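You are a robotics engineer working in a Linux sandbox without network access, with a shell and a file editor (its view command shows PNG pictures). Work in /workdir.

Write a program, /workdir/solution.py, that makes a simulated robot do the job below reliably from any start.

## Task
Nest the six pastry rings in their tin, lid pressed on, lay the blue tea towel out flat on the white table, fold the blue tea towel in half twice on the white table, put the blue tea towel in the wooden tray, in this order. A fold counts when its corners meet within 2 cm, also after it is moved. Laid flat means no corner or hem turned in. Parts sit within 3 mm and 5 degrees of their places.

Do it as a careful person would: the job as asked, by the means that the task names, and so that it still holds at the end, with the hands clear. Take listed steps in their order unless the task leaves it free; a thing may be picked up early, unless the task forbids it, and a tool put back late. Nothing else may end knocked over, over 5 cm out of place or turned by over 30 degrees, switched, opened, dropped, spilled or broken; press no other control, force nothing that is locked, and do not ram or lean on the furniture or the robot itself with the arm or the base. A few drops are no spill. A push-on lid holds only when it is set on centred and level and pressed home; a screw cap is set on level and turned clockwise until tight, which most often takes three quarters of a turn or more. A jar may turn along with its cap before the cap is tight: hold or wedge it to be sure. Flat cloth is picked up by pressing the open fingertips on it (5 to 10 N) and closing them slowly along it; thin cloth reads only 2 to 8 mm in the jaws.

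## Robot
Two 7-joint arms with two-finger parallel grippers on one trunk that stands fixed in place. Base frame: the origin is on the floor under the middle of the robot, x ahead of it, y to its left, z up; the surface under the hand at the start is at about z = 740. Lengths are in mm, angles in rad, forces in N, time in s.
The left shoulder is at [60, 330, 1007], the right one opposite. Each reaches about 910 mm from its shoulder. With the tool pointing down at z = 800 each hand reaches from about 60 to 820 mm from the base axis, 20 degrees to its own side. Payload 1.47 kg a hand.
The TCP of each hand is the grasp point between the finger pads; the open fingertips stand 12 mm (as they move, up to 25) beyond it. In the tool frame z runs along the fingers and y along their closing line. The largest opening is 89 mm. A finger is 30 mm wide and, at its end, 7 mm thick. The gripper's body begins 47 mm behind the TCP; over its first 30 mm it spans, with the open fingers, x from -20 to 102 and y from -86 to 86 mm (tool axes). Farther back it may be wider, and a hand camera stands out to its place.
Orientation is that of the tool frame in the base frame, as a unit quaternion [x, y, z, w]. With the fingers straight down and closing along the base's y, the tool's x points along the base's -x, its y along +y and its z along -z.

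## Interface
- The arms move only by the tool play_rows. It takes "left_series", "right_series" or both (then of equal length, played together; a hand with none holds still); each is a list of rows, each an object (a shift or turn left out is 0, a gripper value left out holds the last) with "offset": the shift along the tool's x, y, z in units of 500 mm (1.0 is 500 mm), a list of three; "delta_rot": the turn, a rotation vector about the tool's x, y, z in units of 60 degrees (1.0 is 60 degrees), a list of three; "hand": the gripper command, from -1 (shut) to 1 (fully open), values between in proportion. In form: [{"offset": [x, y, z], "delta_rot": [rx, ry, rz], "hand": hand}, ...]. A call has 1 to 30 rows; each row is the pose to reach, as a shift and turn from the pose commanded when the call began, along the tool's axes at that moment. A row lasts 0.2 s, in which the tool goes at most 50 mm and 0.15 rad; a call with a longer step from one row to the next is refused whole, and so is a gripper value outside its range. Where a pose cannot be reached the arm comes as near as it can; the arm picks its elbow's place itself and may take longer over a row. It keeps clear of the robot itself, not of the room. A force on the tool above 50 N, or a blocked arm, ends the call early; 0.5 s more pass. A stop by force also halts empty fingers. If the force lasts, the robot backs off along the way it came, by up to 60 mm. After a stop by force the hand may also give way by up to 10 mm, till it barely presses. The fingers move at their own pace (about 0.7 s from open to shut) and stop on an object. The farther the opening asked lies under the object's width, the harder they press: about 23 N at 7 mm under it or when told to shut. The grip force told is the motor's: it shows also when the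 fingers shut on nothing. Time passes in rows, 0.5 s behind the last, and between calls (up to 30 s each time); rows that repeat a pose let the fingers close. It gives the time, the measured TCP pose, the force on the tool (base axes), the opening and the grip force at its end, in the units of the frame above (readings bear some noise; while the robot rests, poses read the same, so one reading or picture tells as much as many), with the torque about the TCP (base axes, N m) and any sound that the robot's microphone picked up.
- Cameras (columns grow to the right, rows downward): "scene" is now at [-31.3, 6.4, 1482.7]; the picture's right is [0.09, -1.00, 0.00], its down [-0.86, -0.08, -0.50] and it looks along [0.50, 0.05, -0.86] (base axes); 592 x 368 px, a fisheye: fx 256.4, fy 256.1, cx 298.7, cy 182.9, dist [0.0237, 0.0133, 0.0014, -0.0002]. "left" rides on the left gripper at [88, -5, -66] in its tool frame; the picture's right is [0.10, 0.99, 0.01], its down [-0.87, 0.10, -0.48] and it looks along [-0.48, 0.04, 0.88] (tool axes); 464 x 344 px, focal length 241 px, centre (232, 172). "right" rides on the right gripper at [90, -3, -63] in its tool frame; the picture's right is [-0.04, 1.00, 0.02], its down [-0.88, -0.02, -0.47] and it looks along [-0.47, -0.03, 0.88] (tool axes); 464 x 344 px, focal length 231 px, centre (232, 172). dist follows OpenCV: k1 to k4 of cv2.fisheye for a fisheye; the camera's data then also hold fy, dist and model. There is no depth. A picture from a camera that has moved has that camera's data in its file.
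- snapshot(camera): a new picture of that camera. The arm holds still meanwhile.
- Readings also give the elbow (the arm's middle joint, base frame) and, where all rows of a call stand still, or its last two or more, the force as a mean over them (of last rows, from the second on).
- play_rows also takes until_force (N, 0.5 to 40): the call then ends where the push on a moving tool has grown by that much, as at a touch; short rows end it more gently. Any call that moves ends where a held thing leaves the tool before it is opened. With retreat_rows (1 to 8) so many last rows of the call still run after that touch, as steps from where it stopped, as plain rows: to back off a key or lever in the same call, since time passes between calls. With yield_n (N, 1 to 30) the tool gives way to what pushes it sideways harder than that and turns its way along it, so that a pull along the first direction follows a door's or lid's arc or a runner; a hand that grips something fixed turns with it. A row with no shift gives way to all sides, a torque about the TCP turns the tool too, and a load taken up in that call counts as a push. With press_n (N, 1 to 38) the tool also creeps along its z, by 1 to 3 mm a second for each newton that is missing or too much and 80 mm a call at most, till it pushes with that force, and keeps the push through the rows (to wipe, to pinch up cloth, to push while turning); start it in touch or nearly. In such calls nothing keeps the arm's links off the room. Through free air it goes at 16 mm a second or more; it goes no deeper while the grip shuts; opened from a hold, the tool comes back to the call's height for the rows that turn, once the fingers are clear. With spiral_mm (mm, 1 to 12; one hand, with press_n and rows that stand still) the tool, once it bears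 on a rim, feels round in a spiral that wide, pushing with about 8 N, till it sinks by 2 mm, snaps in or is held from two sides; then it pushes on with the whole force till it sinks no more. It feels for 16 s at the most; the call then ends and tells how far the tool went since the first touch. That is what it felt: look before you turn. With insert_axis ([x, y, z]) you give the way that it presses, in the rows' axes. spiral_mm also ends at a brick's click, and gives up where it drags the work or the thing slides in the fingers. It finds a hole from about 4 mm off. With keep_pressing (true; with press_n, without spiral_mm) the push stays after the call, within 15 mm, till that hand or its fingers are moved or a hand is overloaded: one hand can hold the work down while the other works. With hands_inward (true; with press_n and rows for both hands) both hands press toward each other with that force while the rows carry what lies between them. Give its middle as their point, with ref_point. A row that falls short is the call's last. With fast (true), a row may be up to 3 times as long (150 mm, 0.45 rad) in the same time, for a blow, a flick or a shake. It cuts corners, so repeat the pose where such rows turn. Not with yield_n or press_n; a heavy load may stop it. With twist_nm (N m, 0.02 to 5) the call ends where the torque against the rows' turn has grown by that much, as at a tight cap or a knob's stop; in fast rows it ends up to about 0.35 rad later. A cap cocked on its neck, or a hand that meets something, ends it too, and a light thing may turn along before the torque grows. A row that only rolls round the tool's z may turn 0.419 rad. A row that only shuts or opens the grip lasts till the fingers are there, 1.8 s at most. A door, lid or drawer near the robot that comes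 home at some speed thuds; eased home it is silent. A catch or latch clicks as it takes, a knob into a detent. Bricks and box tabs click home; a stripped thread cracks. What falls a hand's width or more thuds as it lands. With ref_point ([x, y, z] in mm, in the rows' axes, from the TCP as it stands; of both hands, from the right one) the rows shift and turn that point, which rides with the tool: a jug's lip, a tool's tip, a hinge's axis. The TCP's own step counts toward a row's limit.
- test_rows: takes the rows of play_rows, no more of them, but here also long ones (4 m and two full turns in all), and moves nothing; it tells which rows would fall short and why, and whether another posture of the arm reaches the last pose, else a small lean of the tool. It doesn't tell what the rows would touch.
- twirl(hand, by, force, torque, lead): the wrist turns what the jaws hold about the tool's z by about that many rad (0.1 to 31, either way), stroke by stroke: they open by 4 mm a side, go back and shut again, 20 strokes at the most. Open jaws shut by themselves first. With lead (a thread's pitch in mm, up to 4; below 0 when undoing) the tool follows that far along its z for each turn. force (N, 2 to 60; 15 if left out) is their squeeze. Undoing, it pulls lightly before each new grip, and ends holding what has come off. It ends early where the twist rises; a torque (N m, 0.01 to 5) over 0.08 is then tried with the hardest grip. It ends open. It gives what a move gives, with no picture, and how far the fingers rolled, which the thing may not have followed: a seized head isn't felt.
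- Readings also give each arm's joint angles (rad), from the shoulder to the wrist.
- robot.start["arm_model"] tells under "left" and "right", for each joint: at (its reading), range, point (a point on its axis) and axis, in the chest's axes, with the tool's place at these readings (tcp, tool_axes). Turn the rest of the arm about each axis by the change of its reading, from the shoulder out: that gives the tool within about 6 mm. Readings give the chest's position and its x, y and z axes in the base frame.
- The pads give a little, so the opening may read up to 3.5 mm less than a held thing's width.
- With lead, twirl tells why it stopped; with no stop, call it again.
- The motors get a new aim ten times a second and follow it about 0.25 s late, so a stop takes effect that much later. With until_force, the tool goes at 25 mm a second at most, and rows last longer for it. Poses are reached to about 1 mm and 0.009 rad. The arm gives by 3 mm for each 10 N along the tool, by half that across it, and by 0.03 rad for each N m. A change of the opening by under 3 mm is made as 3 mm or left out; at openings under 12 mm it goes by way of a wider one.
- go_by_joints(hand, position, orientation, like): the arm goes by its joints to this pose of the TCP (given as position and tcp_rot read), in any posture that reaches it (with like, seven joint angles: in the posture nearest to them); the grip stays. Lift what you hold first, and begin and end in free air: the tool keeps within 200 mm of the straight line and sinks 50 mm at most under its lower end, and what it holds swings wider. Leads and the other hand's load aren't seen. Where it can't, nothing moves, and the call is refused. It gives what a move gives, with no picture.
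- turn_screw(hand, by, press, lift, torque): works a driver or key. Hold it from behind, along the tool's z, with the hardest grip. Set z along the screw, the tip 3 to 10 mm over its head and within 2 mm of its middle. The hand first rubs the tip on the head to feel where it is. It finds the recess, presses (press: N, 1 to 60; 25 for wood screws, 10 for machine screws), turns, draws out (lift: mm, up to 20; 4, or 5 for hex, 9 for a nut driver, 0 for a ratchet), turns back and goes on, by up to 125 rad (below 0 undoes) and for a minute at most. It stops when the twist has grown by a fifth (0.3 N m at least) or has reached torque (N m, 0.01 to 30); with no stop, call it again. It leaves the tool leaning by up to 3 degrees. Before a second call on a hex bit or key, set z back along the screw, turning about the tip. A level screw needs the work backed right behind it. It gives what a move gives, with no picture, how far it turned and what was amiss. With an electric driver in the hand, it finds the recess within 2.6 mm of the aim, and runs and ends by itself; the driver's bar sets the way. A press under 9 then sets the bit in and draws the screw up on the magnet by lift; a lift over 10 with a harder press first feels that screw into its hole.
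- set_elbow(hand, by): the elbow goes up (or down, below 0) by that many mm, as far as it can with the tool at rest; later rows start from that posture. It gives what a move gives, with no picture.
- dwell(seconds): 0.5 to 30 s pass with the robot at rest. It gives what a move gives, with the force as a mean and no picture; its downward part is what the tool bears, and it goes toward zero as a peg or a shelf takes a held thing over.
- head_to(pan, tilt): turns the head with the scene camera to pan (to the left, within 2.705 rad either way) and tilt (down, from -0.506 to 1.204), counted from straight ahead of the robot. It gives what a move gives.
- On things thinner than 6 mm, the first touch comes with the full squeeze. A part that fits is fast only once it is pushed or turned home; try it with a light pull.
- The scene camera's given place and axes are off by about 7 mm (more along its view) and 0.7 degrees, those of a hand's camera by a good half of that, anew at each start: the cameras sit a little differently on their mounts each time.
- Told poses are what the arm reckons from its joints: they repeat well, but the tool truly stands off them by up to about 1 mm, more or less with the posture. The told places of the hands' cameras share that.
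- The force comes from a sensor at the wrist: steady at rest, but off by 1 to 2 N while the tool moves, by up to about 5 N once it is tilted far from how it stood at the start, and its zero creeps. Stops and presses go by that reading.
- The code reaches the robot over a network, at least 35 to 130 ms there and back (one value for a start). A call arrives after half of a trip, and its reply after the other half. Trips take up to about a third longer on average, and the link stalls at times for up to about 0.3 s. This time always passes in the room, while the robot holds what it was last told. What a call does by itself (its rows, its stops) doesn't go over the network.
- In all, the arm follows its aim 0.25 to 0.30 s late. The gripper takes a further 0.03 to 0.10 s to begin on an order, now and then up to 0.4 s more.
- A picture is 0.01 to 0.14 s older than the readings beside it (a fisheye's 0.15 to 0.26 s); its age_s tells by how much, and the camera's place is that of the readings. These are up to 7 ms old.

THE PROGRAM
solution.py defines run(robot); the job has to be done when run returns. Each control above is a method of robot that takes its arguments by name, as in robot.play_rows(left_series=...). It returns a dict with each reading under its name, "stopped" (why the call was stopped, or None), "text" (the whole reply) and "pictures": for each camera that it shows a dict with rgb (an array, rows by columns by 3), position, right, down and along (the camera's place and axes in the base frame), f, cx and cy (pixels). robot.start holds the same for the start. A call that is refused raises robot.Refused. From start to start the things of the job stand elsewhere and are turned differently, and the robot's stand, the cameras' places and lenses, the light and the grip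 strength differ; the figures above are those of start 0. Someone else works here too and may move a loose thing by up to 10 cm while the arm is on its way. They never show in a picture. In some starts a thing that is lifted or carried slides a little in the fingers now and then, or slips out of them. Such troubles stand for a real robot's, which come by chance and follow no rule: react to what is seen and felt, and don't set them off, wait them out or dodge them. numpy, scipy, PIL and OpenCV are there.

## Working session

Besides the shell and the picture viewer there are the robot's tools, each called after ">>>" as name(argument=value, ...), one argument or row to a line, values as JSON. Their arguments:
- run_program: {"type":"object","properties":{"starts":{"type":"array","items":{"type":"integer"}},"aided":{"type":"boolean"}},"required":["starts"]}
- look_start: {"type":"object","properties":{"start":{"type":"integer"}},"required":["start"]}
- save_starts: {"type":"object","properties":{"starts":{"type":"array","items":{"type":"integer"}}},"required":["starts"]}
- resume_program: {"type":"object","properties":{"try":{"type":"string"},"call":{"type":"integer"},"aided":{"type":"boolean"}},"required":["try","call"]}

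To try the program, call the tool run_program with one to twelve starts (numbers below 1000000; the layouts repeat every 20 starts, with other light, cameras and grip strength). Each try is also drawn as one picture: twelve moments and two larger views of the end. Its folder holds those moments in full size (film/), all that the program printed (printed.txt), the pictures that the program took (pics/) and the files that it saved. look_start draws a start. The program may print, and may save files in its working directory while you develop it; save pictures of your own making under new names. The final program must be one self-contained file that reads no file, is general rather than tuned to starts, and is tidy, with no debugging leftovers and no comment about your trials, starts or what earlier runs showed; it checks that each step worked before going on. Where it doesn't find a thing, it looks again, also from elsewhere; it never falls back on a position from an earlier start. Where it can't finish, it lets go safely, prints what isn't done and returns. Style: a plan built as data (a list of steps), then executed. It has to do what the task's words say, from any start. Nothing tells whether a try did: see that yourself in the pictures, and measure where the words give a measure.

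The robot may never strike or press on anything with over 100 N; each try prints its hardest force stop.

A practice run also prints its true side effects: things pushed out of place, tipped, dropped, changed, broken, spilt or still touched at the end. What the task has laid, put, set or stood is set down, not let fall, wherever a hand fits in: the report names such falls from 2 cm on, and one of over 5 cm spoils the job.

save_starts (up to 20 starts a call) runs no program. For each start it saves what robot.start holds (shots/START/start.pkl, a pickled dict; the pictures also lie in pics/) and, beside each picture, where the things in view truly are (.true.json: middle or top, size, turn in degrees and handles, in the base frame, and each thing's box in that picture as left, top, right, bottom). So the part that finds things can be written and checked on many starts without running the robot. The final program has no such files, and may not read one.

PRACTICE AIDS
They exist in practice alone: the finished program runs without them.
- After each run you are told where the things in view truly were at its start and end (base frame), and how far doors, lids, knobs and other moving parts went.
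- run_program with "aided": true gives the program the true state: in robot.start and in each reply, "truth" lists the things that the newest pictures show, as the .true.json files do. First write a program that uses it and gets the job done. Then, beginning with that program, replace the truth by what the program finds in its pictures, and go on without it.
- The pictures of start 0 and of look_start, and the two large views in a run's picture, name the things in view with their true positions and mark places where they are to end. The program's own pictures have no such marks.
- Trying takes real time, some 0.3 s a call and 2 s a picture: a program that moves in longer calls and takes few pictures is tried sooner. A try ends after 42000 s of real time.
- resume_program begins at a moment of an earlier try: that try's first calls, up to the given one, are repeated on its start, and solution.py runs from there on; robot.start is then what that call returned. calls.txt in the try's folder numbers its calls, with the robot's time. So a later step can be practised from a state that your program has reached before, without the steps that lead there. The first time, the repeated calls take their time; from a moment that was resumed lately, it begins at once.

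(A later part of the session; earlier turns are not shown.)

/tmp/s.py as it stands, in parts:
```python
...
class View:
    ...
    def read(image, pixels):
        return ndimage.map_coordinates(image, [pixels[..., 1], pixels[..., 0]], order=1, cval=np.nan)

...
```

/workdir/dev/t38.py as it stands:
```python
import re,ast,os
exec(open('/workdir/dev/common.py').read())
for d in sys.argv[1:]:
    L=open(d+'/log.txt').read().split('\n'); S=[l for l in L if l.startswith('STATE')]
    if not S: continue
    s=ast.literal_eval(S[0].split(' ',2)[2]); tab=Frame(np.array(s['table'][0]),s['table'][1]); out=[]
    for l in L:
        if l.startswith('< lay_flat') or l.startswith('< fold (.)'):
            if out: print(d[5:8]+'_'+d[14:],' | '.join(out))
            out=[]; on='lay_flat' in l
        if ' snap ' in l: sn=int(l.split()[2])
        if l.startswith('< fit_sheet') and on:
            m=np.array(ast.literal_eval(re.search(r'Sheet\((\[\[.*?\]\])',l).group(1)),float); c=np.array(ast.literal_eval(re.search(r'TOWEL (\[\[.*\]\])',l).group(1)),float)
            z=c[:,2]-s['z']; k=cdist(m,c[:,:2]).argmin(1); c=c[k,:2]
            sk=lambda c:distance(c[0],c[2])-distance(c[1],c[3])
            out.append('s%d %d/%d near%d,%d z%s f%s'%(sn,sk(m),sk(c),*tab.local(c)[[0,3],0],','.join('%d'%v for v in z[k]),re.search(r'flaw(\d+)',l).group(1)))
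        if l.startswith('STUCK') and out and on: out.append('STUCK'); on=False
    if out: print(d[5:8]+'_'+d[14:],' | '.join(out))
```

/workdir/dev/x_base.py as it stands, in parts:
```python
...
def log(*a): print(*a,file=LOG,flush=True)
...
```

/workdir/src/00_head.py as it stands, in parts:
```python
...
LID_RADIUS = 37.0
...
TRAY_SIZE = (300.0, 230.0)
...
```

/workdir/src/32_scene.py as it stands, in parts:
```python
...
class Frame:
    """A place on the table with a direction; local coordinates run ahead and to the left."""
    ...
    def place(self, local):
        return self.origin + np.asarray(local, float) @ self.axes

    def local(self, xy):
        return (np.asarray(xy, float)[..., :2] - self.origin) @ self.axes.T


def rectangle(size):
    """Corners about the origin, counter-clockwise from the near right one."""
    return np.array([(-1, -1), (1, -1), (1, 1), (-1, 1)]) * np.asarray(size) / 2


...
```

>>> run_program(
  starts=[118,119,120,121,122,123,124,125,126,127,128,129],
  aided=true,
)

```text
start 118: the program ran to its end; ended at 912 s after 499 calls; force stops 0; side effects: none; picture: runs/102_start118/film.png
truly, at the start (base frame, mm): smallest pastry ring middle [310.0, -44.0, 755.0], turned -99.0 degrees; very small pastry ring middle [329.0, 131.0, 755.0], turned 17.0 degrees; small pastry ring middle [437.0, 147.0, 755.0], turned 47.0 degrees; medium pastry ring middle [330.0, -189.0, 755.0], turned 147.0 degrees; large pastry ring middle [439.0, 352.0, 755.0], turned 87.0 degrees; largest pastry ring middle [398.0, -156.0, 755.0], turned -87.0 degrees; tin lid middle [359.0, 225.0, 754.0], turned -43.0 degrees; blue tea towel middle [511.0, 3.0, 764.0], its own corners [[584.0, 110.0, 741.0], [604.0,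 17.0, 741.0], [400.0, -78.0, 741.0], [583.0, 41.0, 773.0]], 18% lying open; white table top [577.0, 394.0, 740.0], turned -85.0 degrees; linen tray top [497.0, -326.0, 746.0], turned -84.0 degrees; ring tin middle [480.0, 278.0, 759.0], turned -102.0 degrees; green t-shirt middle [452.0, 563.0, 768.0], its own corners (two of the hem, then the upper outer ends) [[508.0, 510.0, 741.0], [417.0, 539.0, 741.0], [510.0, 628.0, 741.0], [497.0, 584.0, 776.0]], the middle of its top edge [486.0, 591.0, 769.0], 22% lying open; wooden tray middle [497.0, -326.0, 755.0], turned -84.0 degrees
truly, at the end (base frame, mm): tin lid middle [482.0, 278.0, 784.0], turned -43.0 degrees; blue tea towel middle [384.0, 24.0, 746.0], its own corners [[440.0, 200.0, 751.0], [465.0, -98.0, 763.0], [392.0, -133.0, 745.0], [367.0, 153.0, 751.0]], 37% lying open; white table top [577.0, 394.0, 740.0], turned -85.0 degrees; linen tray top [497.0, -326.0, 746.0], turned -84.0 degrees; green t-shirt middle [452.0, 563.0, 768.0], its own corners (two of the hem, then the upper outer ends) [[508.0, 510.0, 741.0], [417.0, 539.0, 741.0], [510.0, 628.0, 741.0], [497.0, 584.0, 776.0]], the middle of its top edge [486.0, 591.0, 769.0], 22% lying open; wooden tray middle [497.0, -326.0, 755.0], turned -84.0 degrees
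fold the towel in half again: the towel does not lie squarely folded
fold the towel in half: the towel does not lie squarely folded
lay the towel out flat: the towel does not lie flat
lay the towel out flat: the towel's far corners do not lie open
lay the towel out flat: the towel's far corners do not lie open
time up

start 119: the program ran to its end; ended at 739 s after 413 calls; force stops 0; side effects: none; picture: runs/102_start119/film.png
truly, at the start (base frame, mm): smallest pastry ring middle [445.0, 167.0, 764.0], turned -77.0 degrees; very small pastry ring middle [397.0, 118.0, 764.0], turned -77.0 degrees; small pastry ring middle [331.0, 95.0, 764.0], turned 8.0 degrees; medium pastry ring middle [474.0, 14.0, 764.0], turned -108.0 degrees; large pastry ring middle [579.0, -223.0, 764.0], turned 108.0 degrees; largest pastry ring middle [376.0, -129.0, 764.0], turned 160.0 degrees; tin lid middle [444.0, 252.0, 763.0], turned -68.0 degrees; blue tea towel middle [544.0, -111.0, 774.0], its own corners [[624.0, -8.0, 750.0], [639.0, -102.0, 751.0], [429.0, -186.0, 750.0], [619.0, -77.0, 783.0]], 18% lying open; white table top [632.0, 275.0, 750.0], turned -88.0 degrees; linen tray top [485.0, -420.0, 755.0], turned -92.0 degrees; ring tin middle [526.0, 174.0, 768.0], turned -73.0 degrees; wooden tray middle [485.0, -420.0, 764.0], turned -92.0 degrees; green t-shirt middle [516.0, 452.0, 778.0], its own corners (two of the hem, then the upper outer ends) [[570.0, 396.0, 751.0], [480.0, 430.0, 751.0], [578.0, 513.0, 751.0], [563.0, 470.0, 786.0]], the middle of its top edge [552.0, 478.0, 779.0], 22% lying open
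truly, at the end (base frame, mm): tin lid middle [527.0, 175.0, 794.0], turned -67.0 degrees; blue tea towel middle [511.0, -401.0, 760.0], its own corners [[398.0, -324.0, 766.0], [391.0, -329.0, 761.0], [407.0, -315.0, 756.0], [397.0, -326.0, 764.0]], 26% lying open; white table top [632.0, 275.0, 750.0], turned -88.0 degrees; linen tray top [493.0, -411.0, 755.0], turned -91.0 degrees; green t-shirt middle [516.0, 452.0, 778.0], its own corners (two of the hem, then the upper outer ends) [[570.0, 396.0, 751.0], [480.0, 430.0, 751.0], [578.0, 513.0, 751.0], [563.0, 470.0, 786.0]], the middle of its top edge [552.0, 478.0, 779.0], 22% lying open; wooden tray middle [493.0, -411.0, 764.0], turned -91.0 degrees
Done.

start 120: the program ran to its end; ended at 1546 s after 798 calls; force stops 0; side effects: none; picture: runs/102_start120/film.png
truly, at the start (base frame, mm): smallest pastry ring middle [458.0, 148.0, 754.0], turned -138.0 degrees; very small pastry ring middle [397.0, -103.0, 754.0], turned -126.0 degrees; small pastry ring middle [386.0, 46.0, 754.0], turned -3.0 degrees; medium pastry ring middle [412.0, 328.0, 754.0], turned 118.0 degrees; large pastry ring middle [631.0, 111.0, 754.0], turned 9.0 degrees; largest pastry ring middle [502.0, -196.0, 754.0], turned -89.0 degrees; tin lid middle [428.0, 243.0, 753.0], turned -159.0 degrees; blue tea towel middle [645.0, -49.0, 763.0], its own corners [[736.0, 48.0, 739.0], [753.0, -44.0, 739.0], [528.0, -127.0, 739.0], [679.0, -43.0, 779.0]], 19% lying open; white table top [662.0, 359.0, 739.0], turned -84.0 degrees; linen tray top [658.0, -350.0, 745.0], turned -75.0 degrees; ring tin middle [581.0, 253.0, 758.0], turned -68.0 degrees
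truly, at the end (base frame, mm): tin lid middle [583.0, 254.0, 783.0], turned -159.0 degrees; blue tea towel middle [663.0, -336.0, 749.0], its own corners [[570.0, -280.0, 747.0], [539.0, -288.0, 754.0], [536.0, -281.0, 750.0], [560.0, -279.0, 753.0]], 26% lying open; white table top [662.0, 359.0, 739.0], turned -84.0 degrees; linen tray top [662.0, -341.0, 745.0], turned -74.0 degrees; green t-shirt middle [535.0, 528.0, 767.0], its own corners (two of the hem, then the upper outer ends) [[592.0, 475.0, 740.0], [501.0, 503.0, 740.0], [592.0, 593.0, 740.0], [580.0, 549.0, 775.0]], the middle of its top edge [569.0, 556.0, 768.0], 22% lying open
nest the largest ring: a part did not arrive in the grip
put the towel in the tray: an arm did not get to its place
fold the towel in half again: the towel does not lie squarely folded
fold the towel in half: the towel does not lie squarely folded
lay the towel out flat: the towel does not lie flat
lay the towel out flat: the towel is not in sight
Done.

start 121: the program ran to its end; ended at 1381 s after 919 calls; force stops 0; side effects: none; picture: runs/102_start121/film.png
truly, at the start (base frame, mm): smallest pastry ring middle [216.0, -105.0, 762.0], turned 157.0 degrees; very small pastry ring middle [342.0, 108.0, 762.0], turned 133.0 degrees; small pastry ring middle [484.0, 111.0, 762.0], turned -119.0 degrees; medium pastry ring middle [306.0, -34.0, 762.0], turned 166.0 degrees; large pastry ring middle [354.0, 206.0, 762.0], turned -99.0 degrees; largest pastry ring middle [328.0, -202.0, 762.0], turned -94.0 degrees; tin lid middle [383.0, 297.0, 761.0], turned -33.0 degrees; blue tea towel middle [469.0, -25.0, 771.0], its own corners [[562.0, 70.0, 748.0], [576.0, -19.0, 748.0], [366.0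, -115.0, 748.0], [527.0, 20.0, 790.0]], 18% lying open; white table top [580.0, 320.0, 747.0], turned -94.0 degrees; linen tray top [425.0, -375.0, 753.0], turned -96.0 degrees; ring tin middle [486.0, 218.0, 766.0], turned -150.0 degrees; green t-shirt middle [484.0, 508.0, 775.0], its own corners (two of the hem, then the upper outer ends) [[531.0, 447.0, 749.0], [446.0, 490.0, 748.0], [551.0, 562.0, 748.0], [532.0, 521.0, 783.0]], the middle of its top edge [522.0, 530.0, 776.0], 22% lying open; wooden tray middle [425.0, -375.0, 762.0], turned -96.0 degrees
truly, at the end (base frame, mm): tin lid middle [487.0, 218.0, 791.0], turned -33.0 degrees; blue tea towel middle [254.0, -5.0, 747.0], its own corners [[168.0, -109.0, 741.0], [191.0, -108.0, 716.0], [173.0, -106.0, 717.0], [168.0, -108.0, 739.0]], 24% lying open; white table top [580.0, 320.0, 747.0], turned -94.0 degrees; linen tray top [506.0, -51.0, 753.0], turned -5.0 degrees; green t-shirt middle [484.0, 508.0, 775.0], its own corners (two of the hem, then the upper outer ends) [[531.0, 447.0, 749.0], [446.0, 490.0, 748.0], [551.0, 562.0, 748.0], [532.0, 521.0, 783.0]], the middle of its top edge [522.0, 530.0, 776.0], 22% lying open
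lay the towel out flat: the towel does not lie flat
put the towel in the tray: the finger did not get past the table's edge
put the towel in the tray: the finger did not get past the table's edge
put the towel in the tray: an arm did not get to its place
put the towel in the tray: the finger did not get past the table's edge
put the towel in the tray: the finger did not get past the table's edge
Not done: put the towel in the tray; slide the tray back to its place

start 122: the program ran to its end; ended at 736 s after 405 calls; force stops 0; side effects: none; picture: runs/102_start122/film.png
truly, at the start (base frame, mm): smallest pastry ring middle [448.0, 145.0, 751.0], turned 32.0 degrees; very small pastry ring middle [362.0, 80.0, 751.0], turned -54.0 degrees; small pastry ring middle [351.0, 17.0, 751.0], turned -42.0 degrees; medium pastry ring middle [334.0, -154.0, 751.0], turned 77.0 degrees; large pastry ring middle [360.0, -87.0, 751.0], turned 108.0 degrees; largest pastry ring middle [408.0, -224.0, 751.0], turned -96.0 degrees; tin lid middle [411.0, 302.0, 750.0], turned 25.0 degrees; blue tea towel middle [603.0, -53.0, 762.0], its own corners [[682.0, 31.0, 741.0], [683.0, -53.0, 750.0], [509.0, -133.0, 736.0], [683.0, -56.0, 748.0]], 16% lying open; white table top [669.0, 292.0, 736.0], turned -94.0 degrees; linen tray top [473.0, -400.0, 742.0], turned -89.0 degrees; ring tin middle [570.0, 202.0, 755.0], turned -154.0 degrees; green t-shirt middle [574.0, 480.0, 764.0], its own corners (two of the hem, then the upper outer ends) [[621.0, 418.0, 737.0], [536.0, 462.0, 737.0], [642.0, 534.0, 737.0], [622.0, 493.0, 772.0]], the middle of its top edge [612.0, 502.0, 765.0], 22% lying open
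truly, at the end (base frame, mm): tin lid middle [574.0, 202.0, 780.0], turned 25.0 degrees; blue tea towel middle [473.0, -390.0, 745.0], its own corners [[362.0, -312.0, 755.0], [361.0, -314.0, 742.0], [364.0, -308.0, 748.0], [362.0, -310.0, 753.0]], 26% lying open; white table top [669.0, 292.0, 736.0], turned -94.0 degrees; linen tray top [476.0, -394.0, 742.0], turned -88.0 degrees; wooden tray middle [476.0, -394.0, 751.0], turned -88.0 degrees
Done.

start 123: the program ran to its end; ended at 990 s after 548 calls; force stops 1, the hardest at 85 N; side effects: none; picture: runs/102_start123/film.png
truly, at the start (base frame, mm): smallest pastry ring middle [644.0, 36.0, 764.0], turned -161.0 degrees; very small pastry ring middle [348.0, 234.0, 764.0], turned -179.0 degrees; small pastry ring middle [403.0, 197.0, 764.0], turned -147.0 degrees; medium pastry ring middle [417.0, -45.0, 764.0], turned 40.0 degrees; large pastry ring middle [375.0, -262.0, 764.0], turned 9.0 degrees; largest pastry ring middle [452.0, -274.0, 764.0], turned -81.0 degrees; tin lid middle [428.0, 104.0, 763.0], turned -98.0 degrees; blue tea towel middle [574.0, -76.0, 772.0], its own corners [[654.0, 28.0, 750.0], [672.0, -65.0, 762.0], [457.0, -170.0, 750.0], [617.0, -34.0, 795.0]], 20% lying open; white table top [621.0, 264.0, 749.0], turned -85.0 degrees; linen tray top [575.0, -458.0, 755.0], turned -86.0 degrees; ring tin middle [527.0, 166.0, 768.0], turned -84.0 degrees; green t-shirt middle [497.0, 435.0, 777.0], its own corners (two of the hem, then the upper outer ends) [[553.0, 381.0, 751.0], [462.0, 411.0, 750.0], [555.0, 499.0, 750.0], [542.0, 455.0, 786.0]], the middle of its top edge [531.0, 463.0, 778.0], 22% lying open; wooden tray middle [575.0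, -458.0, 764.0], turned -86.0 degrees
truly, at the end (base frame, mm): tin lid middle [529.0, 166.0, 793.0], turned -98.0 degrees; blue tea towel middle [548.0, -96.0, 750.0], its own corners [[796.0, -239.0, 758.0], [766.0, 84.0, 756.0], [299.0, 45.0, 750.0], [331.0, -283.0, 750.0]], 100% lying open; white table top [621.0, 264.0, 749.0], turned -85.0 degrees; linen tray top [575.0, -458.0, 755.0], turned -86.0 degrees; green t-shirt middle [497.0, 435.0, 777.0], its own corners (two of the hem, then the upper outer ends) [[553.0, 381.0, 751.0], [462.0, 411.0, 750.0], [555.0, 499.0, 750.0], [542.0, 455.0, 786.0]], the middle of its top edge [531.0, 463.0, 778.0], 22% lying open
nest the smallest ring: a part did not go into its place
fold the towel in half again: s are from after the stop); the commanded pose is now the measured one
fold the towel in half: the towel does not lie squarely folded
lay the towel out flat: the towel does not lie flat
lay the towel out flat: the towel is not in sight
lay the towel out flat: a corner of the towel is turned in
time up

start 124: the program ran to its end; ended at 1138 s after 616 calls; force stops 0; side effects: none; picture: runs/102_start124/film.png
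truly, at the start (base frame, mm): smallest pastry ring middle [433.0, 131.0, 759.0], turned 57.0 degrees; very small pastry ring middle [453.0, 231.0, 759.0], turned -110.0 degrees; small pastry ring middle [384.0, -211.0, 759.0], turned -138.0 degrees; medium pastry ring middle [517.0, 230.0, 759.0], turned -77.0 degrees; large pastry ring middle [420.0, 67.0, 759.0], turned 156.0 degrees; largest pastry ring middle [406.0, 329.0, 759.0], turned -69.0 degrees; tin lid middle [409.0, -110.0, 758.0], turned -90.0 degrees; blue tea towel middle [626.0, -13.0, 769.0], its own corners [[722.0, 89.0, 761.0], [734.0, 17.0, 745.0], [530.0, -90.0, 745.0], [664.0, -1.0, 787.0]], 18% lying open; white table top [688.0, 357.0, 744.0], turned -90.0 degrees; linen tray top [621.0, -318.0, 750.0], turned -83.0 degrees; ring tin middle [588.0, 267.0, 763.0], turned -73.0 degrees; green t-shirt middle [579.0, 538.0, 772.0], its own corners (two of the hem, then the upper outer ends) [[630.0, 480.0, 746.0], [542.0, 517.0, 745.0], [643.0, 597.0, 745.0], [626.0, 554.0, 781.0]], the middle of its top edge [616.0, 563.0, 773.0], 22% lying open
truly, at the end (base frame, mm): tin lid middle [568.0, 243.0, 788.0], turned -90.0 degrees; blue tea towel middle [622.0, -313.0, 754.0], its own corners [[495.0, -255.0, 757.0], [508.0, -243.0, 753.0], [504.0, -244.0, 751.0], [495.0, -258.0, 760.0]], 26% lying open; white table top [688.0, 357.0, 744.0], turned -90.0 degrees; linen tray top [623.0, -313.0, 750.0], turned -83.0 degrees
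nest the small ring: a part was not in the grip
press the lid on: a part did not arrive in the grip
fold the towel in half again: the towel is not in the grip
fold the towel in half: the towel does not lie squarely folded
lay the towel out flat: the towel does not lie flat
Done.

start 125: the program ran to its end; ended at 772 s after 433 calls; force stops 0; side effects: none; picture: runs/102_start125/film.png
truly, at the start (base frame, mm): smallest pastry ring middle [494.0, -46.0, 762.0], turned -124.0 degrees; very small pastry ring middle [404.0, -17.0, 762.0], turned 89.0 degrees; small pastry ring middle [413.0, -287.0, 762.0], turned -68.0 degrees; medium pastry ring middle [441.0, -185.0, 762.0], turned -72.0 degrees; large pastry ring middle [603.0, 31.0, 762.0], turned 87.0 degrees; largest pastry ring middle [478.0, -303.0, 762.0], turned -103.0 degrees; tin lid middle [455.0, 276.0, 761.0], turned -19.0 degrees; blue tea towel middle [604.0, -164.0, 771.0], its own corners [[694.0, -71.0, 748.0], [698.0, -166.0, 748.0], [481.0, -225.0, 748.0], [682.0, -138.0, 780.0]], 18% lying open; white table top [734.0, 210.0, 747.0], turned -94.0 degrees; linen tray top [579.0, -485.0, 753.0], turned -92.0 degrees; ring tin middle [637.0, 119.0, 766.0], turned -105.0 degrees; wooden tray middle [579.0, -485.0, 762.0], turned -92.0 degrees; green t-shirt middle [639.0, 398.0, 775.0], its own corners (two of the hem, then the upper outer ends) [[686.0, 336.0, 749.0], [601.0, 380.0, 748.0], [707.0, 452.0, 748.0], [687.0, 411.0, 783.0]], the middle of its top edge [678.0, 420.0, 776.0], 22% lying open
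truly, at the end (base frame, mm): tin lid middle [640.0, 121.0, 791.0], turned -20.0 degrees; blue tea towel middle [605.0, -474.0, 757.0], its own corners [[487.0, -405.0, 764.0], [491.0, -395.0, 754.0], [504.0, -383.0, 754.0], [487.0, -407.0, 762.0]], 27% lying open; white table top [734.0, 210.0, 747.0], turned -94.0 degrees; linen tray top [587.0, -479.0, 753.0], turned -91.0 degrees
Done.

start 126: the program ran to its end; ended at 1202 s after 615 calls; force stops 1, the hardest at 50 N; side effects: none; picture: runs/102_start126/film.png
truly, at the start (base frame, mm): smallest pastry ring middle [514.0, 11.0, 752.0], turned -112.0 degrees; very small pastry ring middle [350.0, -40.0, 752.0], turned 173.0 degrees; small pastry ring middle [498.0, 70.0, 752.0], turned 92.0 degrees; medium pastry ring middle [409.0, -85.0, 752.0], turned -74.0 degrees; large pastry ring middle [422.0, 224.0, 752.0], turned 102.0 degrees; largest pastry ring middle [460.0, -293.0, 752.0], turned -87.0 degrees; tin lid middle [395.0, -221.0, 751.0], turned 124.0 degrees; blue tea towel middle [559.0, -82.0, 755.0], its own corners [[662.0, 38.0, 744.0], [672.0, -48.0, 748.0], [463.0, -189.0, 738.0], [492.0, -92.0, 762.0]], 23% lying open; white table top [652.0, 254.0, 737.0], turned -87.0 degrees; linen tray top [564.0, -463.0, 743.0], turned -83.0 degrees; ring tin middle [575.0, 147.0, 756.0], turned -67.0 degrees; green t-shirt middle [533.0, 428.0, 765.0], its own corners (two of the hem, then the upper outer ends) [[587.0, 373.0, 738.0], [497.0, 405.0, 738.0], [593.0, 491.0, 738.0], [579.0, 447.0, 773.0]], the middle of its top edge [568.0, 455.0, 766.0], 22% lying open; wooden tray middle [564.0, -463.0, 752.0], turned -83.0 degrees
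truly, at the end (base frame, mm): tin lid middle [573.0, 150.0, 781.0], turned 124.0 degrees; blue tea towel middle [583.0, -444.0, 747.0], its own corners [[467.0, -385.0, 744.0], [469.0, -375.0, 756.0], [459.0, -375.0, 744.0], [476.0, -370.0, 748.0]], 26% lying open; linen tray top [565.0, -457.0, 743.0], turned -84.0 degrees; wooden tray middle [565.0, -457.0, 752.0], turned -84.0 degrees
lay the towel out flat: e held thing left the tool; the commanded pose is now the measured one
lay the towel out flat: s are from after the stop); the commanded pose is now the measured one
put the towel in the tray: the towel does not lie folded in the tray
fold the towel in half again: the towel does not lie squarely folded
fold the towel in half: the towel does not lie squarely folded
lay the towel out flat: the towel does not lie flat
time up

start 127: the program ran to its end; ended at 1015 s after 564 calls; force stops 0; side effects: none; picture: runs/102_start127/film.png
truly, at the start (base frame, mm): smallest pastry ring middle [542.0, 335.0, 753.0], turned 7.0 degrees; very small pastry ring middle [401.0, 57.0, 753.0], turned 99.0 degrees; small pastry ring middle [461.0, 86.0, 753.0], turned -35.0 degrees; medium pastry ring middle [510.0, 115.0, 753.0], turned 61.0 degrees; large pastry ring middle [478.0, -6.0, 753.0], turned -131.0 degrees; largest pastry ring middle [453.0, 320.0, 753.0], turned -83.0 degrees; tin lid middle [454.0, -132.0, 752.0], turned 143.0 degrees; blue tea towel middle [638.0, -27.0, 762.0], its own corners [[717.0, 69.0, 739.0], [748.0, -14.0, 744.0], [527.0, -114.0, 739.0], [668.0, 11.0, 781.0]], 19% lying open; white table top [683.0, 363.0, 738.0], turned -86.0 degrees; linen tray top [563.0, -339.0, 744.0], turned -82.0 degrees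; wooden tray middle [563.0, -339.0, 753.0], turned -82.0 degrees; ring tin middle [591.0, 266.0, 757.0], turned -54.0 degrees
truly, at the end (base frame, mm): tin lid middle [594.0, 265.0, 782.0], turned 143.0 degrees; blue tea towel middle [522.0, -26.0, 744.0], its own corners [[442.0, -137.0, 741.0], [441.0, -138.0, 739.0], [425.0, -118.0, 749.0], [452.0, -135.0, 744.0]], 27% lying open; white table top [683.0, 363.0, 738.0], turned -86.0 degrees; linen tray top [563.0, -339.0, 744.0], turned -82.0 degrees; ring tin middle [594.0, 265.0, 757.0], turned -54.0 degrees; wooden tray middle [563.0, -339.0, 753.0], turned -82.0 degrees
fold the towel in half: e held thing left the tool; the commanded pose is now the measured one
lay the towel out flat: the towel does not lie flat
lay the towel out flat: a corner of the towel is turned in
lay the towel out flat: the towel does not lie flat
lay the towel out flat: a corner of the towel is turned in
fold the towel in half again: the towel does not lie squarely folded
fold the towel in half: the towel does not lie squarely folded
lay the towel out flat: the towel does not lie flat
time up

start 128: the program ran to its end; ended at 782 s after 433 calls; force stops 0; side effects: none; picture: runs/102_start128/film.png
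truly, at the start (base frame, mm): smallest pastry ring middle [474.0, 29.0, 760.0], turned -151.0 degrees; very small pastry ring middle [306.0, 112.0, 760.0], turned 53.0 degrees; small pastry ring middle [300.0, -129.0, 760.0], turned 176.0 degrees; medium pastry ring middle [362.0, 27.0, 760.0], turned 71.0 degrees; large pastry ring middle [490.0, -241.0, 760.0], turned -107.0 degrees; largest pastry ring middle [308.0, -233.0, 760.0], turned 128.0 degrees; tin lid middle [352.0, 178.0, 759.0], turned 179.0 degrees; blue tea towel middle [499.0, -67.0, 769.0], its own corners [[614.0, 8.0, 750.0], [578.0, -75.0, 753.0], [382.0, -146.0, 746.0], [582.0, -14.0, 793.0]], 16% lying open; white table top [566.0, 264.0, 745.0], turned -90.0 degrees; linen tray top [441.0, -435.0, 751.0], turned -87.0 degrees; wooden tray middle [441.0, -435.0, 760.0], turned -87.0 degrees; ring tin middle [479.0, 169.0, 764.0], turned -139.0 degrees
truly, at the end (base frame, mm): tin lid middle [481.0, 170.0, 789.0], turned 178.0 degrees; blue tea towel middle [446.0, -431.0, 758.0], its own corners [[330.0, -365.0, 757.0], [331.0, -367.0, 752.0], [333.0, -357.0, 754.0], [332.0, -366.0, 755.0]], 24% lying open; white table top [566.0, 264.0, 745.0], turned -90.0 degrees; linen tray top [444.0, -430.0, 751.0], turned -86.0 degrees; green t-shirt middle [456.0, 444.0, 773.0], its own corners (two of the hem, then the upper outer ends) [[508.0, 386.0, 747.0], [419.0, 423.0, 746.0], [519.0, 503.0, 746.0], [503.0, 461.0, 781.0]], the middle of its top edge [492.0, 469.0, 774.0], 22% lying open; wooden tray middle [444.0, -430.0, 760.0], turned -86.0 degrees
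press the lid on: a part was not in the grip
Done.

start 129: the program ran to its end; ended at 1042 s after 579 calls; force stops 1, the hardest at 56 N; side effects: none; picture: runs/102_start129/film.png
truly, at the start (base frame, mm): smallest pastry ring middle [337.0, 9.0, 762.0], turned -108.0 degrees; very small pastry ring middle [308.0, -231.0, 762.0], turned -6.0 degrees; small pastry ring middle [524.0, 19.0, 762.0], turned -84.0 degrees; medium pastry ring middle [271.0, -142.0, 762.0], turned -9.0 degrees; large pastry ring middle [277.0, -283.0, 762.0], turned -93.0 degrees; largest pastry ring middle [338.0, 66.0, 762.0], turned -173.0 degrees; tin lid middle [361.0, 195.0, 761.0], turned 58.0 degrees; blue tea towel middle [527.0, -137.0, 774.0], its own corners [[640.0, -86.0, 749.0], [617.0, -177.0, 748.0], [383.0, -193.0, 748.0], [574.0, -164.0, 762.0]], 16% lying open; white table top [617.0, 237.0, 747.0], turned -95.0 degrees; linen tray top [482.0, -432.0, 753.0], turned -97.0 degrees; ring tin middle [498.0, 151.0, 766.0], turned -58.0 degrees; wooden tray middle [482.0, -432.0, 762.0], turned -97.0 degrees; green t-shirt middle [523.0, 426.0, 775.0], its own corners (two of the hem, then the upper outer ends) [[570.0, 364.0, 748.0], [485.0, 408.0, 748.0], [591.0, 480.0, 748.0], [571.0, 439.0, 783.0]], the middle of its top edge [562.0, 448.0, 776.0], 22% lying open
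truly, at the end (base frame, mm): tin lid middle [500.0, 152.0, 791.0], turned 58.0 degrees; blue tea towel middle [485.0, -429.0, 757.0], its own corners [[386.0, -335.0, 757.0], [392.0, -358.0, 754.0], [392.0, -329.0, 755.0], [386.0, -338.0, 757.0]], 26% lying open; white table top [617.0, 237.0, 747.0], turned -95.0 degrees; linen tray top [485.0, -432.0, 753.0], turned -96.0 degrees; wooden tray middle [485.0, -432.0, 762.0], turned -96.0 degrees; green t-shirt middle [523.0, 426.0, 775.0], its own corners (two of the hem, then the upper outer ends) [[570.0, 364.0, 748.0], [485.0, 408.0, 748.0], [591.0, 480.0, 748.0], [571.0, 439.0, 783.0]], the middle of its top edge [562.0, 448.0, 776.0], 22% lying open
lay the towel out flat: the towel's far corners do not lie open
lay the towel out flat: a corner of the towel is turned in
Done.
```

```bash
cd /workdir; python3 dev/t37.py runs/102_* | cut -c5-; python3 dev/t38.py runs/102_* | cut -c5- | sed 's/ near[-0-9,]*//g'; python3 dev/t36.py runs/102_* | cut -c10-; wc -l runs/102_start119/corners.txt; cat dev/rl.py
```

```text
118:86 #342 skew 3 z[0, 3, 0, 0] | f1 R(-9,-7|4) L(-3,2|4) | slid R(-9,-8|0) L(-3,5|3)#300 | grips 2.3 3.2 | f2 (0,0|1) (22,-45|1) (-5,-35|1) (11,-29|1) gap 50
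119:83 #325 skew 8 z[0, 0, 0, 0] | f1 R(-1,-1|2) L(2,1|0) | slid R(-2,0|1) L(2,1|1)#287 | grips 3.2 2.3 | f2 (0,0|1) (12,-15|7) (4,-5|9) (10,-7|8) gap 20
120:92 #359 skew -1 z[4, 7, 6, 0] | f1 R(1,3|10) L(-1,3|7) | slid R(-10,4|13) L(-4,3|3)#323 | grips 2.8 2.4 | f2 (0,0|5) (8,-7|0) (6,-3|16) (6,-4|9) gap 16
120:171 #720 skew 16 z[12, 0, 2, 0] | f1 R(0,-6|1) L(1,-10|0) | slid R(-7,-7|3) L(-1,-9|4)#682 | grips 2.4 3.2 | f2 (0,0|11) (2,-8|7) (4,5|11) (5,-4|13) gap 13
121:90 #389 skew -12 z[1, 10, 2, 1] | f1 R(5,12|14) L(-3,6|4) | slid R(36,6|18) L(-3,7|2)#324 | grips 2.2 2.2 | f2 (0,0|6) (10,-2|3) (8,-2|13) (8,-2|11) gap 11
122:82 #322 skew 2 z[3, 0, 4, 0] | f1 R(1,2|2) L(3,-1|7) | slid R(-1,2|2) L(1,1|3)#284 | grips 2.8 2.5 | f2 (0,0|4) (6,-5|0) (3,2|14) (0,-1|11) gap 15
124:129 #534 skew 5 z[13, 7, 1, 0] | f1 R(1,-2|11) L(1,-4|7) | slid R(-6,-4|12) L(-1,-5|3)#497 | grips 3.1 2.0 | f2 (0,0|2) (2,-8|1) (4,-7|8) (3,-9|6) gap 10
125:83 #346 skew 6 z[1, 3, 6, 1] | f1 R(0,-3|3) L(-3,-2|1) | slid R(-4,-1|4) L(-2,-2|-1)#309 | grips 4.4 2.1 | f2 (0,0|1) (8,-12|1) (16,-18|7) (30,-15|5) gap 33
126:114 #514 skew 7 z[1, 3, 12, 10] | f1 R(1,-2|6) L(2,-7|13) | slid R(-4,-3|9) L(-10,-7|26)#478 | grips 3.1 2.1 | f2 (0,0|5) (8,-15|1) (5,-17|15) (3,-20|1) gap 20
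127:145 #551 skew -14 z[6, 10, 0, 9] | f1 R(6,6|11) L(-1,0|3) | slid R(-5,6|16) L(-8,3|5)#515 | grips 2.7 2.1 | f2 (0,0|10) (14,-21|0) (15,-20|2) (26,-19|5) gap 32
128:85 #350 skew 2 z[9, 1, 1, 1] | f1 R(-2,-1|1) L(0,4|2) | slid R(-8,0|3) L(-1,5|1)#310 | grips 2.9 2.1 | f2 (0,0|4) (10,-10|1) (6,-4|6) (10,0|5) gap 14
129:117 #496 skew -10 z[13, 5, 1, 21] | f1 R(-1,8|10) L(3,9|0) | slid R(-3,5|13) L(-2,8|2)#453 | grips 2.8 2.3 | f2 (0,0|4) (15,-8|1) (2,-1|5) (6,-3|5) gap 16
118 s66 14/10 z3,10,0,0 f11 | s68 14/11 z3,10,0,0 f12 | s70 8/3 z3,0,0,0 f8 | s72 8/3 z3,0,0,0 f8 | s74 8/3 z3,0,0,0 f8
119 s61 -15/-17 z0,0,0,0 f11 | s63 -16/-10 z0,0,0,0 f9 | s65 -3/7 z0,0,0,0 f8 | s67 -1/8 z0,0,0,0 f8 | s69 0/8 z0,0,0,0 f8 | s71 0/8 z0,0,0,0 f8
120 s70 -7/-16 z7,12,0,6 f13 | s72 -10/-15 z8,8,0,5 f13 | s74 -4/-6 z8,4,0,6 f12 | s76 2/-1 z7,4,0,6 f11 | s78 1/-1 z7,4,0,6 f10 | s80 1/-1 z7,4,0,6 f10
120 s151 4/26 z0,13,0,5 f10 | s153 7/22 z0,13,0,0 f7 | s155 3/16 z0,12,0,2 f9 | s157 4/16 z0,12,0,2 f9 | s159 3/16 z0,12,0,2 f8
121 s59 3/-4 z9,3,1,11 f25 | s61 20/0 z6,4,1,11 f23 | STUCK
121 s70 -3/-23 z15,9,1,2 f14 | s72 0/-19 z9,1,1,2 f11 | s74 0/-12 z10,1,1,2 f10 | s76 0/-12 z10,1,1,2 f12 | s78 -1/-12 z10,1,1,2 f10
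122 s60 -6/-11 z0,9,0,5 f10 | s62 -7/-4 z0,10,0,4 f8 | s64 -5/-2 z0,3,0,4 f8 | s66 2/2 z0,3,0,4 f8 | s68 1/2 z0,3,0,4 f8 | s70 0/2 z0,3,0,4 f8
123 s77 -10/-13 z3,13,0,12 f13 | s79 -15/-5 z4,13,0,12 f10 | s81 -3/4 z4,0,0,10 f8 | s83 -3/5 z4,0,0,10 f7 | s85 -1/5 z4,0,0,10 f8 | s87 -1/5 z4,0,0,10 f7
123 s129 -2/-18 z16,9,10,0 f13 | s131 -4/-23 z1,9,10,0 f16 | s133 0/-3 z0,8,6,0 f13 | s135 0/-3 z0,8,6,0 f13 | STUCK
124 s67 -13/-13 z0,2,0,10 f10 | s69 -12/-11 z0,2,0,9 f9 | s71 -6/-3 z0,0,0,8 f9 | s73 1/1 z0,0,0,8 f8 | s75 1/1 z0,0,0,8 f8 | s77 0/1 z0,0,0,8 f8
124 s109 -1/1 z9,18,6,2 f10 | s111 0/1 z9,18,5,1 f8 | s113 0/5 z7,13,0,1 f9 | s115 3/5 z7,13,0,1 f10 | s117 4/5 z7,13,0,1 f9
125 s61 -10/-10 z2,1,1,6 f13 | s63 -10/-9 z3,1,1,5 f11 | s65 -6/-3 z3,1,1,5 f9 | s67 4/6 z3,1,1,6 f9 | s69 3/6 z3,1,1,6 f8 | s71 4/6 z3,1,1,6 f9
126 s94 2/18 z3,1,20,20 f19 | s96 4/10 z3,1,16,16 f14 | s98 2/7 z3,1,10,12 f10 | s100 4/7 z3,1,10,12 f10 | s102 3/7 z3,1,10,12 f10
127 s71 -15/-30 z10,6,7,0 f12 | s73 -15/-31 z10,6,8,0 f12 | s75 2/-13 z9,2,8,0 f11 | s77 1/-13 z9,2,8,0 f11 | s79 0/-13 z9,2,8,0 f11 | STUCK
127 s88 2/16 z0,15,14,1 f18 | s90 5/16 z0,15,14,1 f18 | s92 2/12 z0,15,11,3 f16 | s94 1/12 z0,15,11,3 f16 | STUCK
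127 s101 38/38 z9,16,7,0 f13 | STUCK
127 s110 10/18 z0,11,7,0 f17 | s112 8/20 z0,11,8,0 f18 | s114 10/17 z0,12,9,0 f15 | s116 0/7 z0,11,9,0 f15 | s118 0/7 z0,11,9,0 f14 | STUCK
127 s125 -6/-19 z10,7,9,0 f11 | s127 -7/-21 z11,7,9,0 f11 | s129 1/-14 z10,6,9,0 f9 | s131 1/-14 z10,6,9,0 f9 | s133 1/-14 z10,6,9,0 f9
128 s63 -5/-4 z1,15,1,1 f10 | s65 -2/-1 z1,13,1,1 f9 | s67 -1/0 z1,10,1,1 f7 | s69 1/2 z1,9,1,1 f7 | s71 1/2 z1,9,1,1 f7 | s73 3/2 z1,9,1,1 f8
129 s80 10/24 z1,1,12,1 f16 | s82 10/22 z1,1,12,1 f14 | s84 10/17 z1,1,9,1 f15 | s86 9/12 z1,1,9,1 f13 | s88 6/12 z1,1,9,1 f14 | STUCK
129 s95 -6/-32 z8,16,21,1 f18 | s97 -3/-29 z5,16,21,1 f19 | s99 -1/-11 z5,13,20,1 f11 | s101 0/-10 z5,13,21,1 f10 | s103 0/-10 z5,13,21,1 f10 | s105 0/-10 z5,13,21,1 f11
119 94 call #392 gaps 20 19 21 grip 4.30, 4.90) [[-96, 84, 9], [-102, 80, 6], [-88, 94, 1], [-97, 83, 8]] ('[240, 158, 227, 173]', '11.3') top 25.0
120 180 call #778 gaps 13 14 34 grip 5.20, 4.80) [[-72, 84, 2], [-105, 85, 8], [-105, 92, 4], [-81, 86, 9]] ('[238, 158, 227, 158]', '10.2') top 18.0
122 91 call #385 gaps 15 13 12 grip 4.50, 5.20) [[-112, 85, 12], [-114, 81, 0], [-110, 88, 4], [-112, 87, 11]] ('[238, 165, 231, 179]', '6.0') top 16.0
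124 138 call #596 gaps 10 20 21 grip 4.30, 7.00) [[-120, 73, 7], [-105, 83, 3], [-110, 82, 1], [-120, 70, 10]] ('[233, 166, 242, 166]', '8.6') top 17.0
125 94 call #413 gaps 33 33 30 grip 3.90, 3.90) [[-104, 70, 10], [-99, 80, 1], [-86, 92, 1], [-103, 67, 8]] ('[236, 163, 236, 182]', '18.3') top 23.0
126 125 call #581 gaps 20 26 18 grip 4.90, 5.20) [[-88, 83, 1], [-85, 93, 13], [-94, 93, 1], [-77, 96, 6]] ('[242, 166, 234, 169]', '8.1') top 19.0
128 96 call #414 gaps 14 14 9 grip 4.40, 6.00) [[-111, 71, 6], [-110, 69, 1], [-107, 78, 3], [-109, 70, 4]] ('[246, 160, 227, 157]', '9.0') top 23.0
129 128 call #560 gaps 16 17 28 grip 4.80, 6.40) [[-110, 86, 4], [-102, 63, 1], [-105, 91, 1], [-111, 83, 3]] ('[234, 166, 231, 175]', '6.5') top 20.0
314 runs/102_start119/corners.txt
# compact log: rl.py run_start from to   (or: reach = list all reach events)
import sys,re
def entries(d):
    t=open('runs/%s_start%s/log.txt'%tuple(d.split('_'))).read()
    return re.split(r'\n(?=  #|< |STUCK|STEP|TOWEL|STATE|  !)',t)
def short(e):
    if not e.startswith('  #'): return e[:int(W)]
    head=re.match(r'  (#\d+ \w+ \d+)',e).group(1); why=re.search(r'(\w+) hand out of reach[^(]*\((row[^;]*; short by [^)]*)\)',e); el=re.search(r'REACH \w*: (\[.*?\])',e)
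    hs=' '.join('%s%s f%s o%s'%(h,[round(float(x)) for x in p.split(',')],[round(float(x)) for x in f.split(',')],o) for h,p,f,o in re.findall(r"\('(\w)', \[(.*?)\], \[(.*?)\], ([\d.]+)\)",e))
    return ' '.join([head,hs.replace(', ',','),('!%s %s elbow%s'%(why.group(1),why.group(2),el.group(1)) if why else ''),'LEFT' if 'left the tool' in e else ''])
W=110
if sys.argv[1]=='reach':
    for d in sys.argv[2:]:
        d=d.replace('runs/','').replace('start',''); E=entries(d); last=-9
        for i,e in enumerate(E):
            if 'short by' in e:
                if i-last>6: print(d,next((x.split()[1] for x in E[i:] if x.startswith('< ') or x.startswith('STUCK')),''),short(e).replace('(1 is at the shoulder)','').replace('the arm would meet',''))
                last=i
else:
    n=0
    for e in entries(sys.argv[1]):
        m=re.match(r'  #(\d+)',e); n=int(m.group(1)) if m else n
        if int(sys.argv[2])<=n<=int(sys.argv[3]) and ' snap ' not in e[:20] and not e.startswith('< fit'): print(short(e))
```

```bash
cd /workdir && cat > dev/cl.py <<'E'
import re,ast,os
exec(open('/workdir/dev/common.py').read())
def rundir(k): return 'runs/%s_start%s'%tuple(k.split('_')) if not k.startswith('runs') else k
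def state(d):
    S=[l for l in open(d+'/log.txt') if l.startswith('STATE')]
    s=ast.literal_eval(S[0].split(' ',2)[2]); tab=Frame(np.array(s['table'][0]),s['table'][1])
    left=tab.local(np.array(s['tin']))[1]-LID_RADIUS; right=tab.local(Frame(np.array(s['tray'][0]),s['tray'][1]).place(rectangle(TRAY_SIZE)))[:,1].max()
    return s,tab,Frame(tab.place((0,max((left+right)/2,left-220))),tab.yaw)
def clog(d):
    """rows: call, tag, corners (NR FR FL NL) in lane coords, top, hands"""
    s,tab,lane=state(d); R=[]; order=[0,1,2,3]
    for l in open(d+'/corners.txt'):
        n,tag,c,top,h=ast.literal_eval(l); c=np.array(c); c=np.c_[lane.local(c),c[:,2]-s['z']]; h=np.array(h); h=np.c_[lane.local(h),h[:,2]-s['z'],h[:,3]]
        if np.sort(cdist(c,c).ravel())[4]>290 and c[:,2].max()<40:
            k=np.argsort(c[:,0]); near=k[:2][np.argsort(c[k[:2],1])]; far=k[2:][np.argsort(c[k[2:],1])]; order=[near[0],far[0],far[1],near[1]]
        R.append((n,tag,c[order],top-s['z'],h))
    return R
f=lambda v:'(%d,%d|%d)'%tuple(np.round(v[:3]))
if __name__=='__main__' and len(sys.argv)>1 and sys.argv[0].endswith('cl.py'):
    for a in sys.argv[1:]:
        k,n0,n1=a.split(':'); print(k); last=None
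        for n,tag,c,top,h in clog(rundir(k)):
            if int(n0)<=n<=int(n1) and (last is None or np.abs(c-last).max()>1.6):
                print(n,tag[:7],*map(f,c),'g%d'%cdist(c,c).max() if cdist(c,c).max()<99 else ''); last=c
E
cat > dev/t50.py <<'E'
exec(open('/workdir/dev/cl.py').read())
for d in sys.argv[1:]:
    R=clog(d); out=[]
    for i,(n,tag,c,top,h) in enumerate(R):
        if tag=='bend_down':
            if not out: out=['#%d'%n,'x',*c[:,0].round().astype(int),'|']
            z=','.join('%d'%v for v in c[:,2])
            if h[0,2]<60: z='[%s]'%z
            if z!=out[-1]: out.append(z)
        elif out: print(d[14:],*out); out=[]
E
python3 dev/t50.py runs/102_*; python3 dev/rl.py reach runs/102_* | cut -c1-260; for d in runs/102_*; do echo -n "$(grep -c ' set_ ' $d/log.txt)/$(grep -c ' go_b ' $d/log.txt) "; done
```

```text
118 #301 x -23 -14 -22 -25 | [0,0,-12,-9] [-13,-7,-17,-16] -2,-1,-13,-10 [-2,-1,-13,-10] [-15,-8,-19,-18] -4,-2,-13,-11 [-4,-2,-13,-12] [-17,-8,-19,-19] -6,-3,-14,-12
119 #288 x -19 -17 -24 -22 | [-10,-11,-2,-1] [-16,-17,-14,-12] -13,-14,-5,-3 [-13,-14,-5,-3] [-22,-21,-16,-14] -24,-25,-6,-4 [-24,-25,-7,-4] [-29,-30,-18,-16] -28,-30,-8,-6
120 #324 x -23 -14 -20 -23 | [-2,-15,-10,-7] [-16,-17,-15,-14] -6,-15,-10,-7 [-6,-15,-10,-7] [-18,-20,-17,-17] -14,-21,-12,-9 [-14,-21,-12,-9] [-29,-30,-20,-21] -27,-30,-16,-13
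120 #683 x -18 -11 -17 -18 | [-15,-18,-9,-5] [-16,-18,-14,-13] -15,-18,-9,-6 [-15,-18,-9,-6] [-19,-20,-15,-12] -16,-18,-10,-7 [-16,-18,-10,-7] [-21,-20,-15,-11] -17,-19,-10,-7
121 #325 x 5 -30 -26 -29 | [4,-13,-7,-5] [4,-13,-16,-17] 4,-13,-8,-7 [4,-13,-8,-7] [4,-13,-16,-17] [4,-13,-17,-17] [4,-13,-16,-17] [4,-13,-17,-17] 4,-13,-8,-7 [4,-13,-8,-7] [4,-13,-16,-16] [4,-13,-17,-17] [4,-13,-16,-17] [4,-13,-17,-17] 4,-13,-8,-7
122 #285 x -20 -19 -24 -23 | [-9,-11,-6,-3] [-13,-15,-16,-14] -10,-12,-7,-4 [-10,-12,-7,-4] [-18,-19,-16,-15] -17,-19,-8,-5 [-17,-19,-8,-5] [-23,-26,-17,-16] -22,-24,-9,-6
123 #337 x -17 -11 -24 -26 | [-15,-19,-6,1] [-15,-19,-17,-16] -15,-19,-6,-1 [-15,-19,-6,-1] [-17,-20,-19,-18] -15,-19,-7,-2 [-15,-19,-7,-2] [-21,-21,-20,-19] -17,-19,-9,-3
124 #321 x -20 -15 -22 -23 | [-9,-12,-1,2] [-16,-17,-14,-15] -12,-14,-3,0 [-12,-14,-3,0] [-27,-26,-21,-22] -31,-32,-25,-23 [-31,-32,-25,-23] [-43,-39,-30,-28] -47,-49,-28,-26
124 #498 x -21 -15 -21 -22 | [0,-11,-2,0] [-10,-12,-14,-13] 0,-12,-4,-1 [0,-12,-4,-1] [-14,-15,-20,-21] -1,-12,-26,-22 [-1,-12,-26,-22] [-14,-15,-30,-29] -1,-12,-27,-22
125 #310 x -20 -16 -20 -22 | [-5,-9,-5,-6] [-12,-13,-14,-15] -8,-11,-7,-8 [-8,-11,-7,-8] [-23,-22,-15,-17] -28,-28,-9,-9 [-28,-28,-9,-9] [-42,-40,-23,-23] -45,-45,-20,-20
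126 #479 x -24 -20 -10 -20 | [-3,-12,-13,12] [-13,-17,-16,-15] -4,-13,-13,6 [-4,-13,-13,6] [-17,-19,-19,-19] -7,-14,-21,-8 [-7,-14,-21,-8] [-21,-22,-31,-30] -12,-18,-28,-23
127 #516 x -20 -16 -12 -20 | [2,-13,-14,-9] [-15,-17,-16,-15] -5,-15,-15,-10 [-5,-15,-15,-10] [-23,-27,-20,-20] -28,-32,-21,-18 [-29,-32,-21,-18] [-41,-42,-27,-27] -45,-46,-27,-25
128 #311 x -20 -12 -21 -22 | [-10,-13,-13,-12] [-20,-17,-14,-13] -21,-21,-14,-12 -21,-21,-13,-12 [-21,-21,-13,-12] [-32,-29,-17,-17] -30,-29,-15,-14 [-30,-29,-15,-14] [-30,-29,-20,-19] -30,-29,-18,-17
129 #454 x -26 -23 -17 -18 | [-4,-17,-19,-17] [-13,-20,-19,-17] -6,-19,-19,-17 [-6,-19,-19,-17] [-18,-24,-19,-17] -10,-22,-19,-17 [-10,-22,-19,-17] [-21,-26,-21,-19] -13,-24,-20,-18
102_120 an #407 play 27 l[602,92,982] f[0,0,0] o4.0 r[626,-66,979] f[0,0,0] o4.4 !left row 6: the arm is stretched; short by 9.0 mm and 0.0 rad elbow[333.1, 267.9, 1108.0] 
102_121 bend_down #330 play 10 l[202,146,763] f[0,0,0] o0.0 r[174,-200,766] f[0,1,1] o0.0 !right row 7:  the robot's body; short by 4.0 mm and 0.0 rad elbow[-15.0, -359.0, 1292.8] 
102_121 scoop #365 play 5 l[418,105,832] f[0,0,0] o45.9 !left row 3:  the other arm; short by 12.0 mm and 0.0 rad elbow[158.0, 352.0, 1287.1] 
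102_121 the #427 play 6 r[188,-128,852] f[0,0,0] o88.8 !right row 2:  the robot's body; short by 18.0 mm and 0.0 rad elbow[-66.8, -438.0, 1253.9] 
102_121 the #559 play 7 r[185,-95,774] f[0,0,0] o88.8 !right row 4:  the robot's body; short by 6.0 mm and 0.0 rad elbow[73.0, -364.9, 1302.1] 
102_121 the #685 play 7 r[186,-92,774] f[0,1,0] o88.4 !right row 4:  the robot's body; short by 7.0 mm and 0.0 rad elbow[17.1, -313.0, 1301.0] 
102_121 the #825 play 7 r[186,-92,774] f[0,1,1] o88.8 !right row 4:  the robot's body; short by 7.0 mm and 0.0 rad elbow[17.0, -311.1, 1301.0] 
31/4 21/7 47/11 54/18 19/6 25/10 28/11 19/8 26/11 23/12 30/7 35/10 
```

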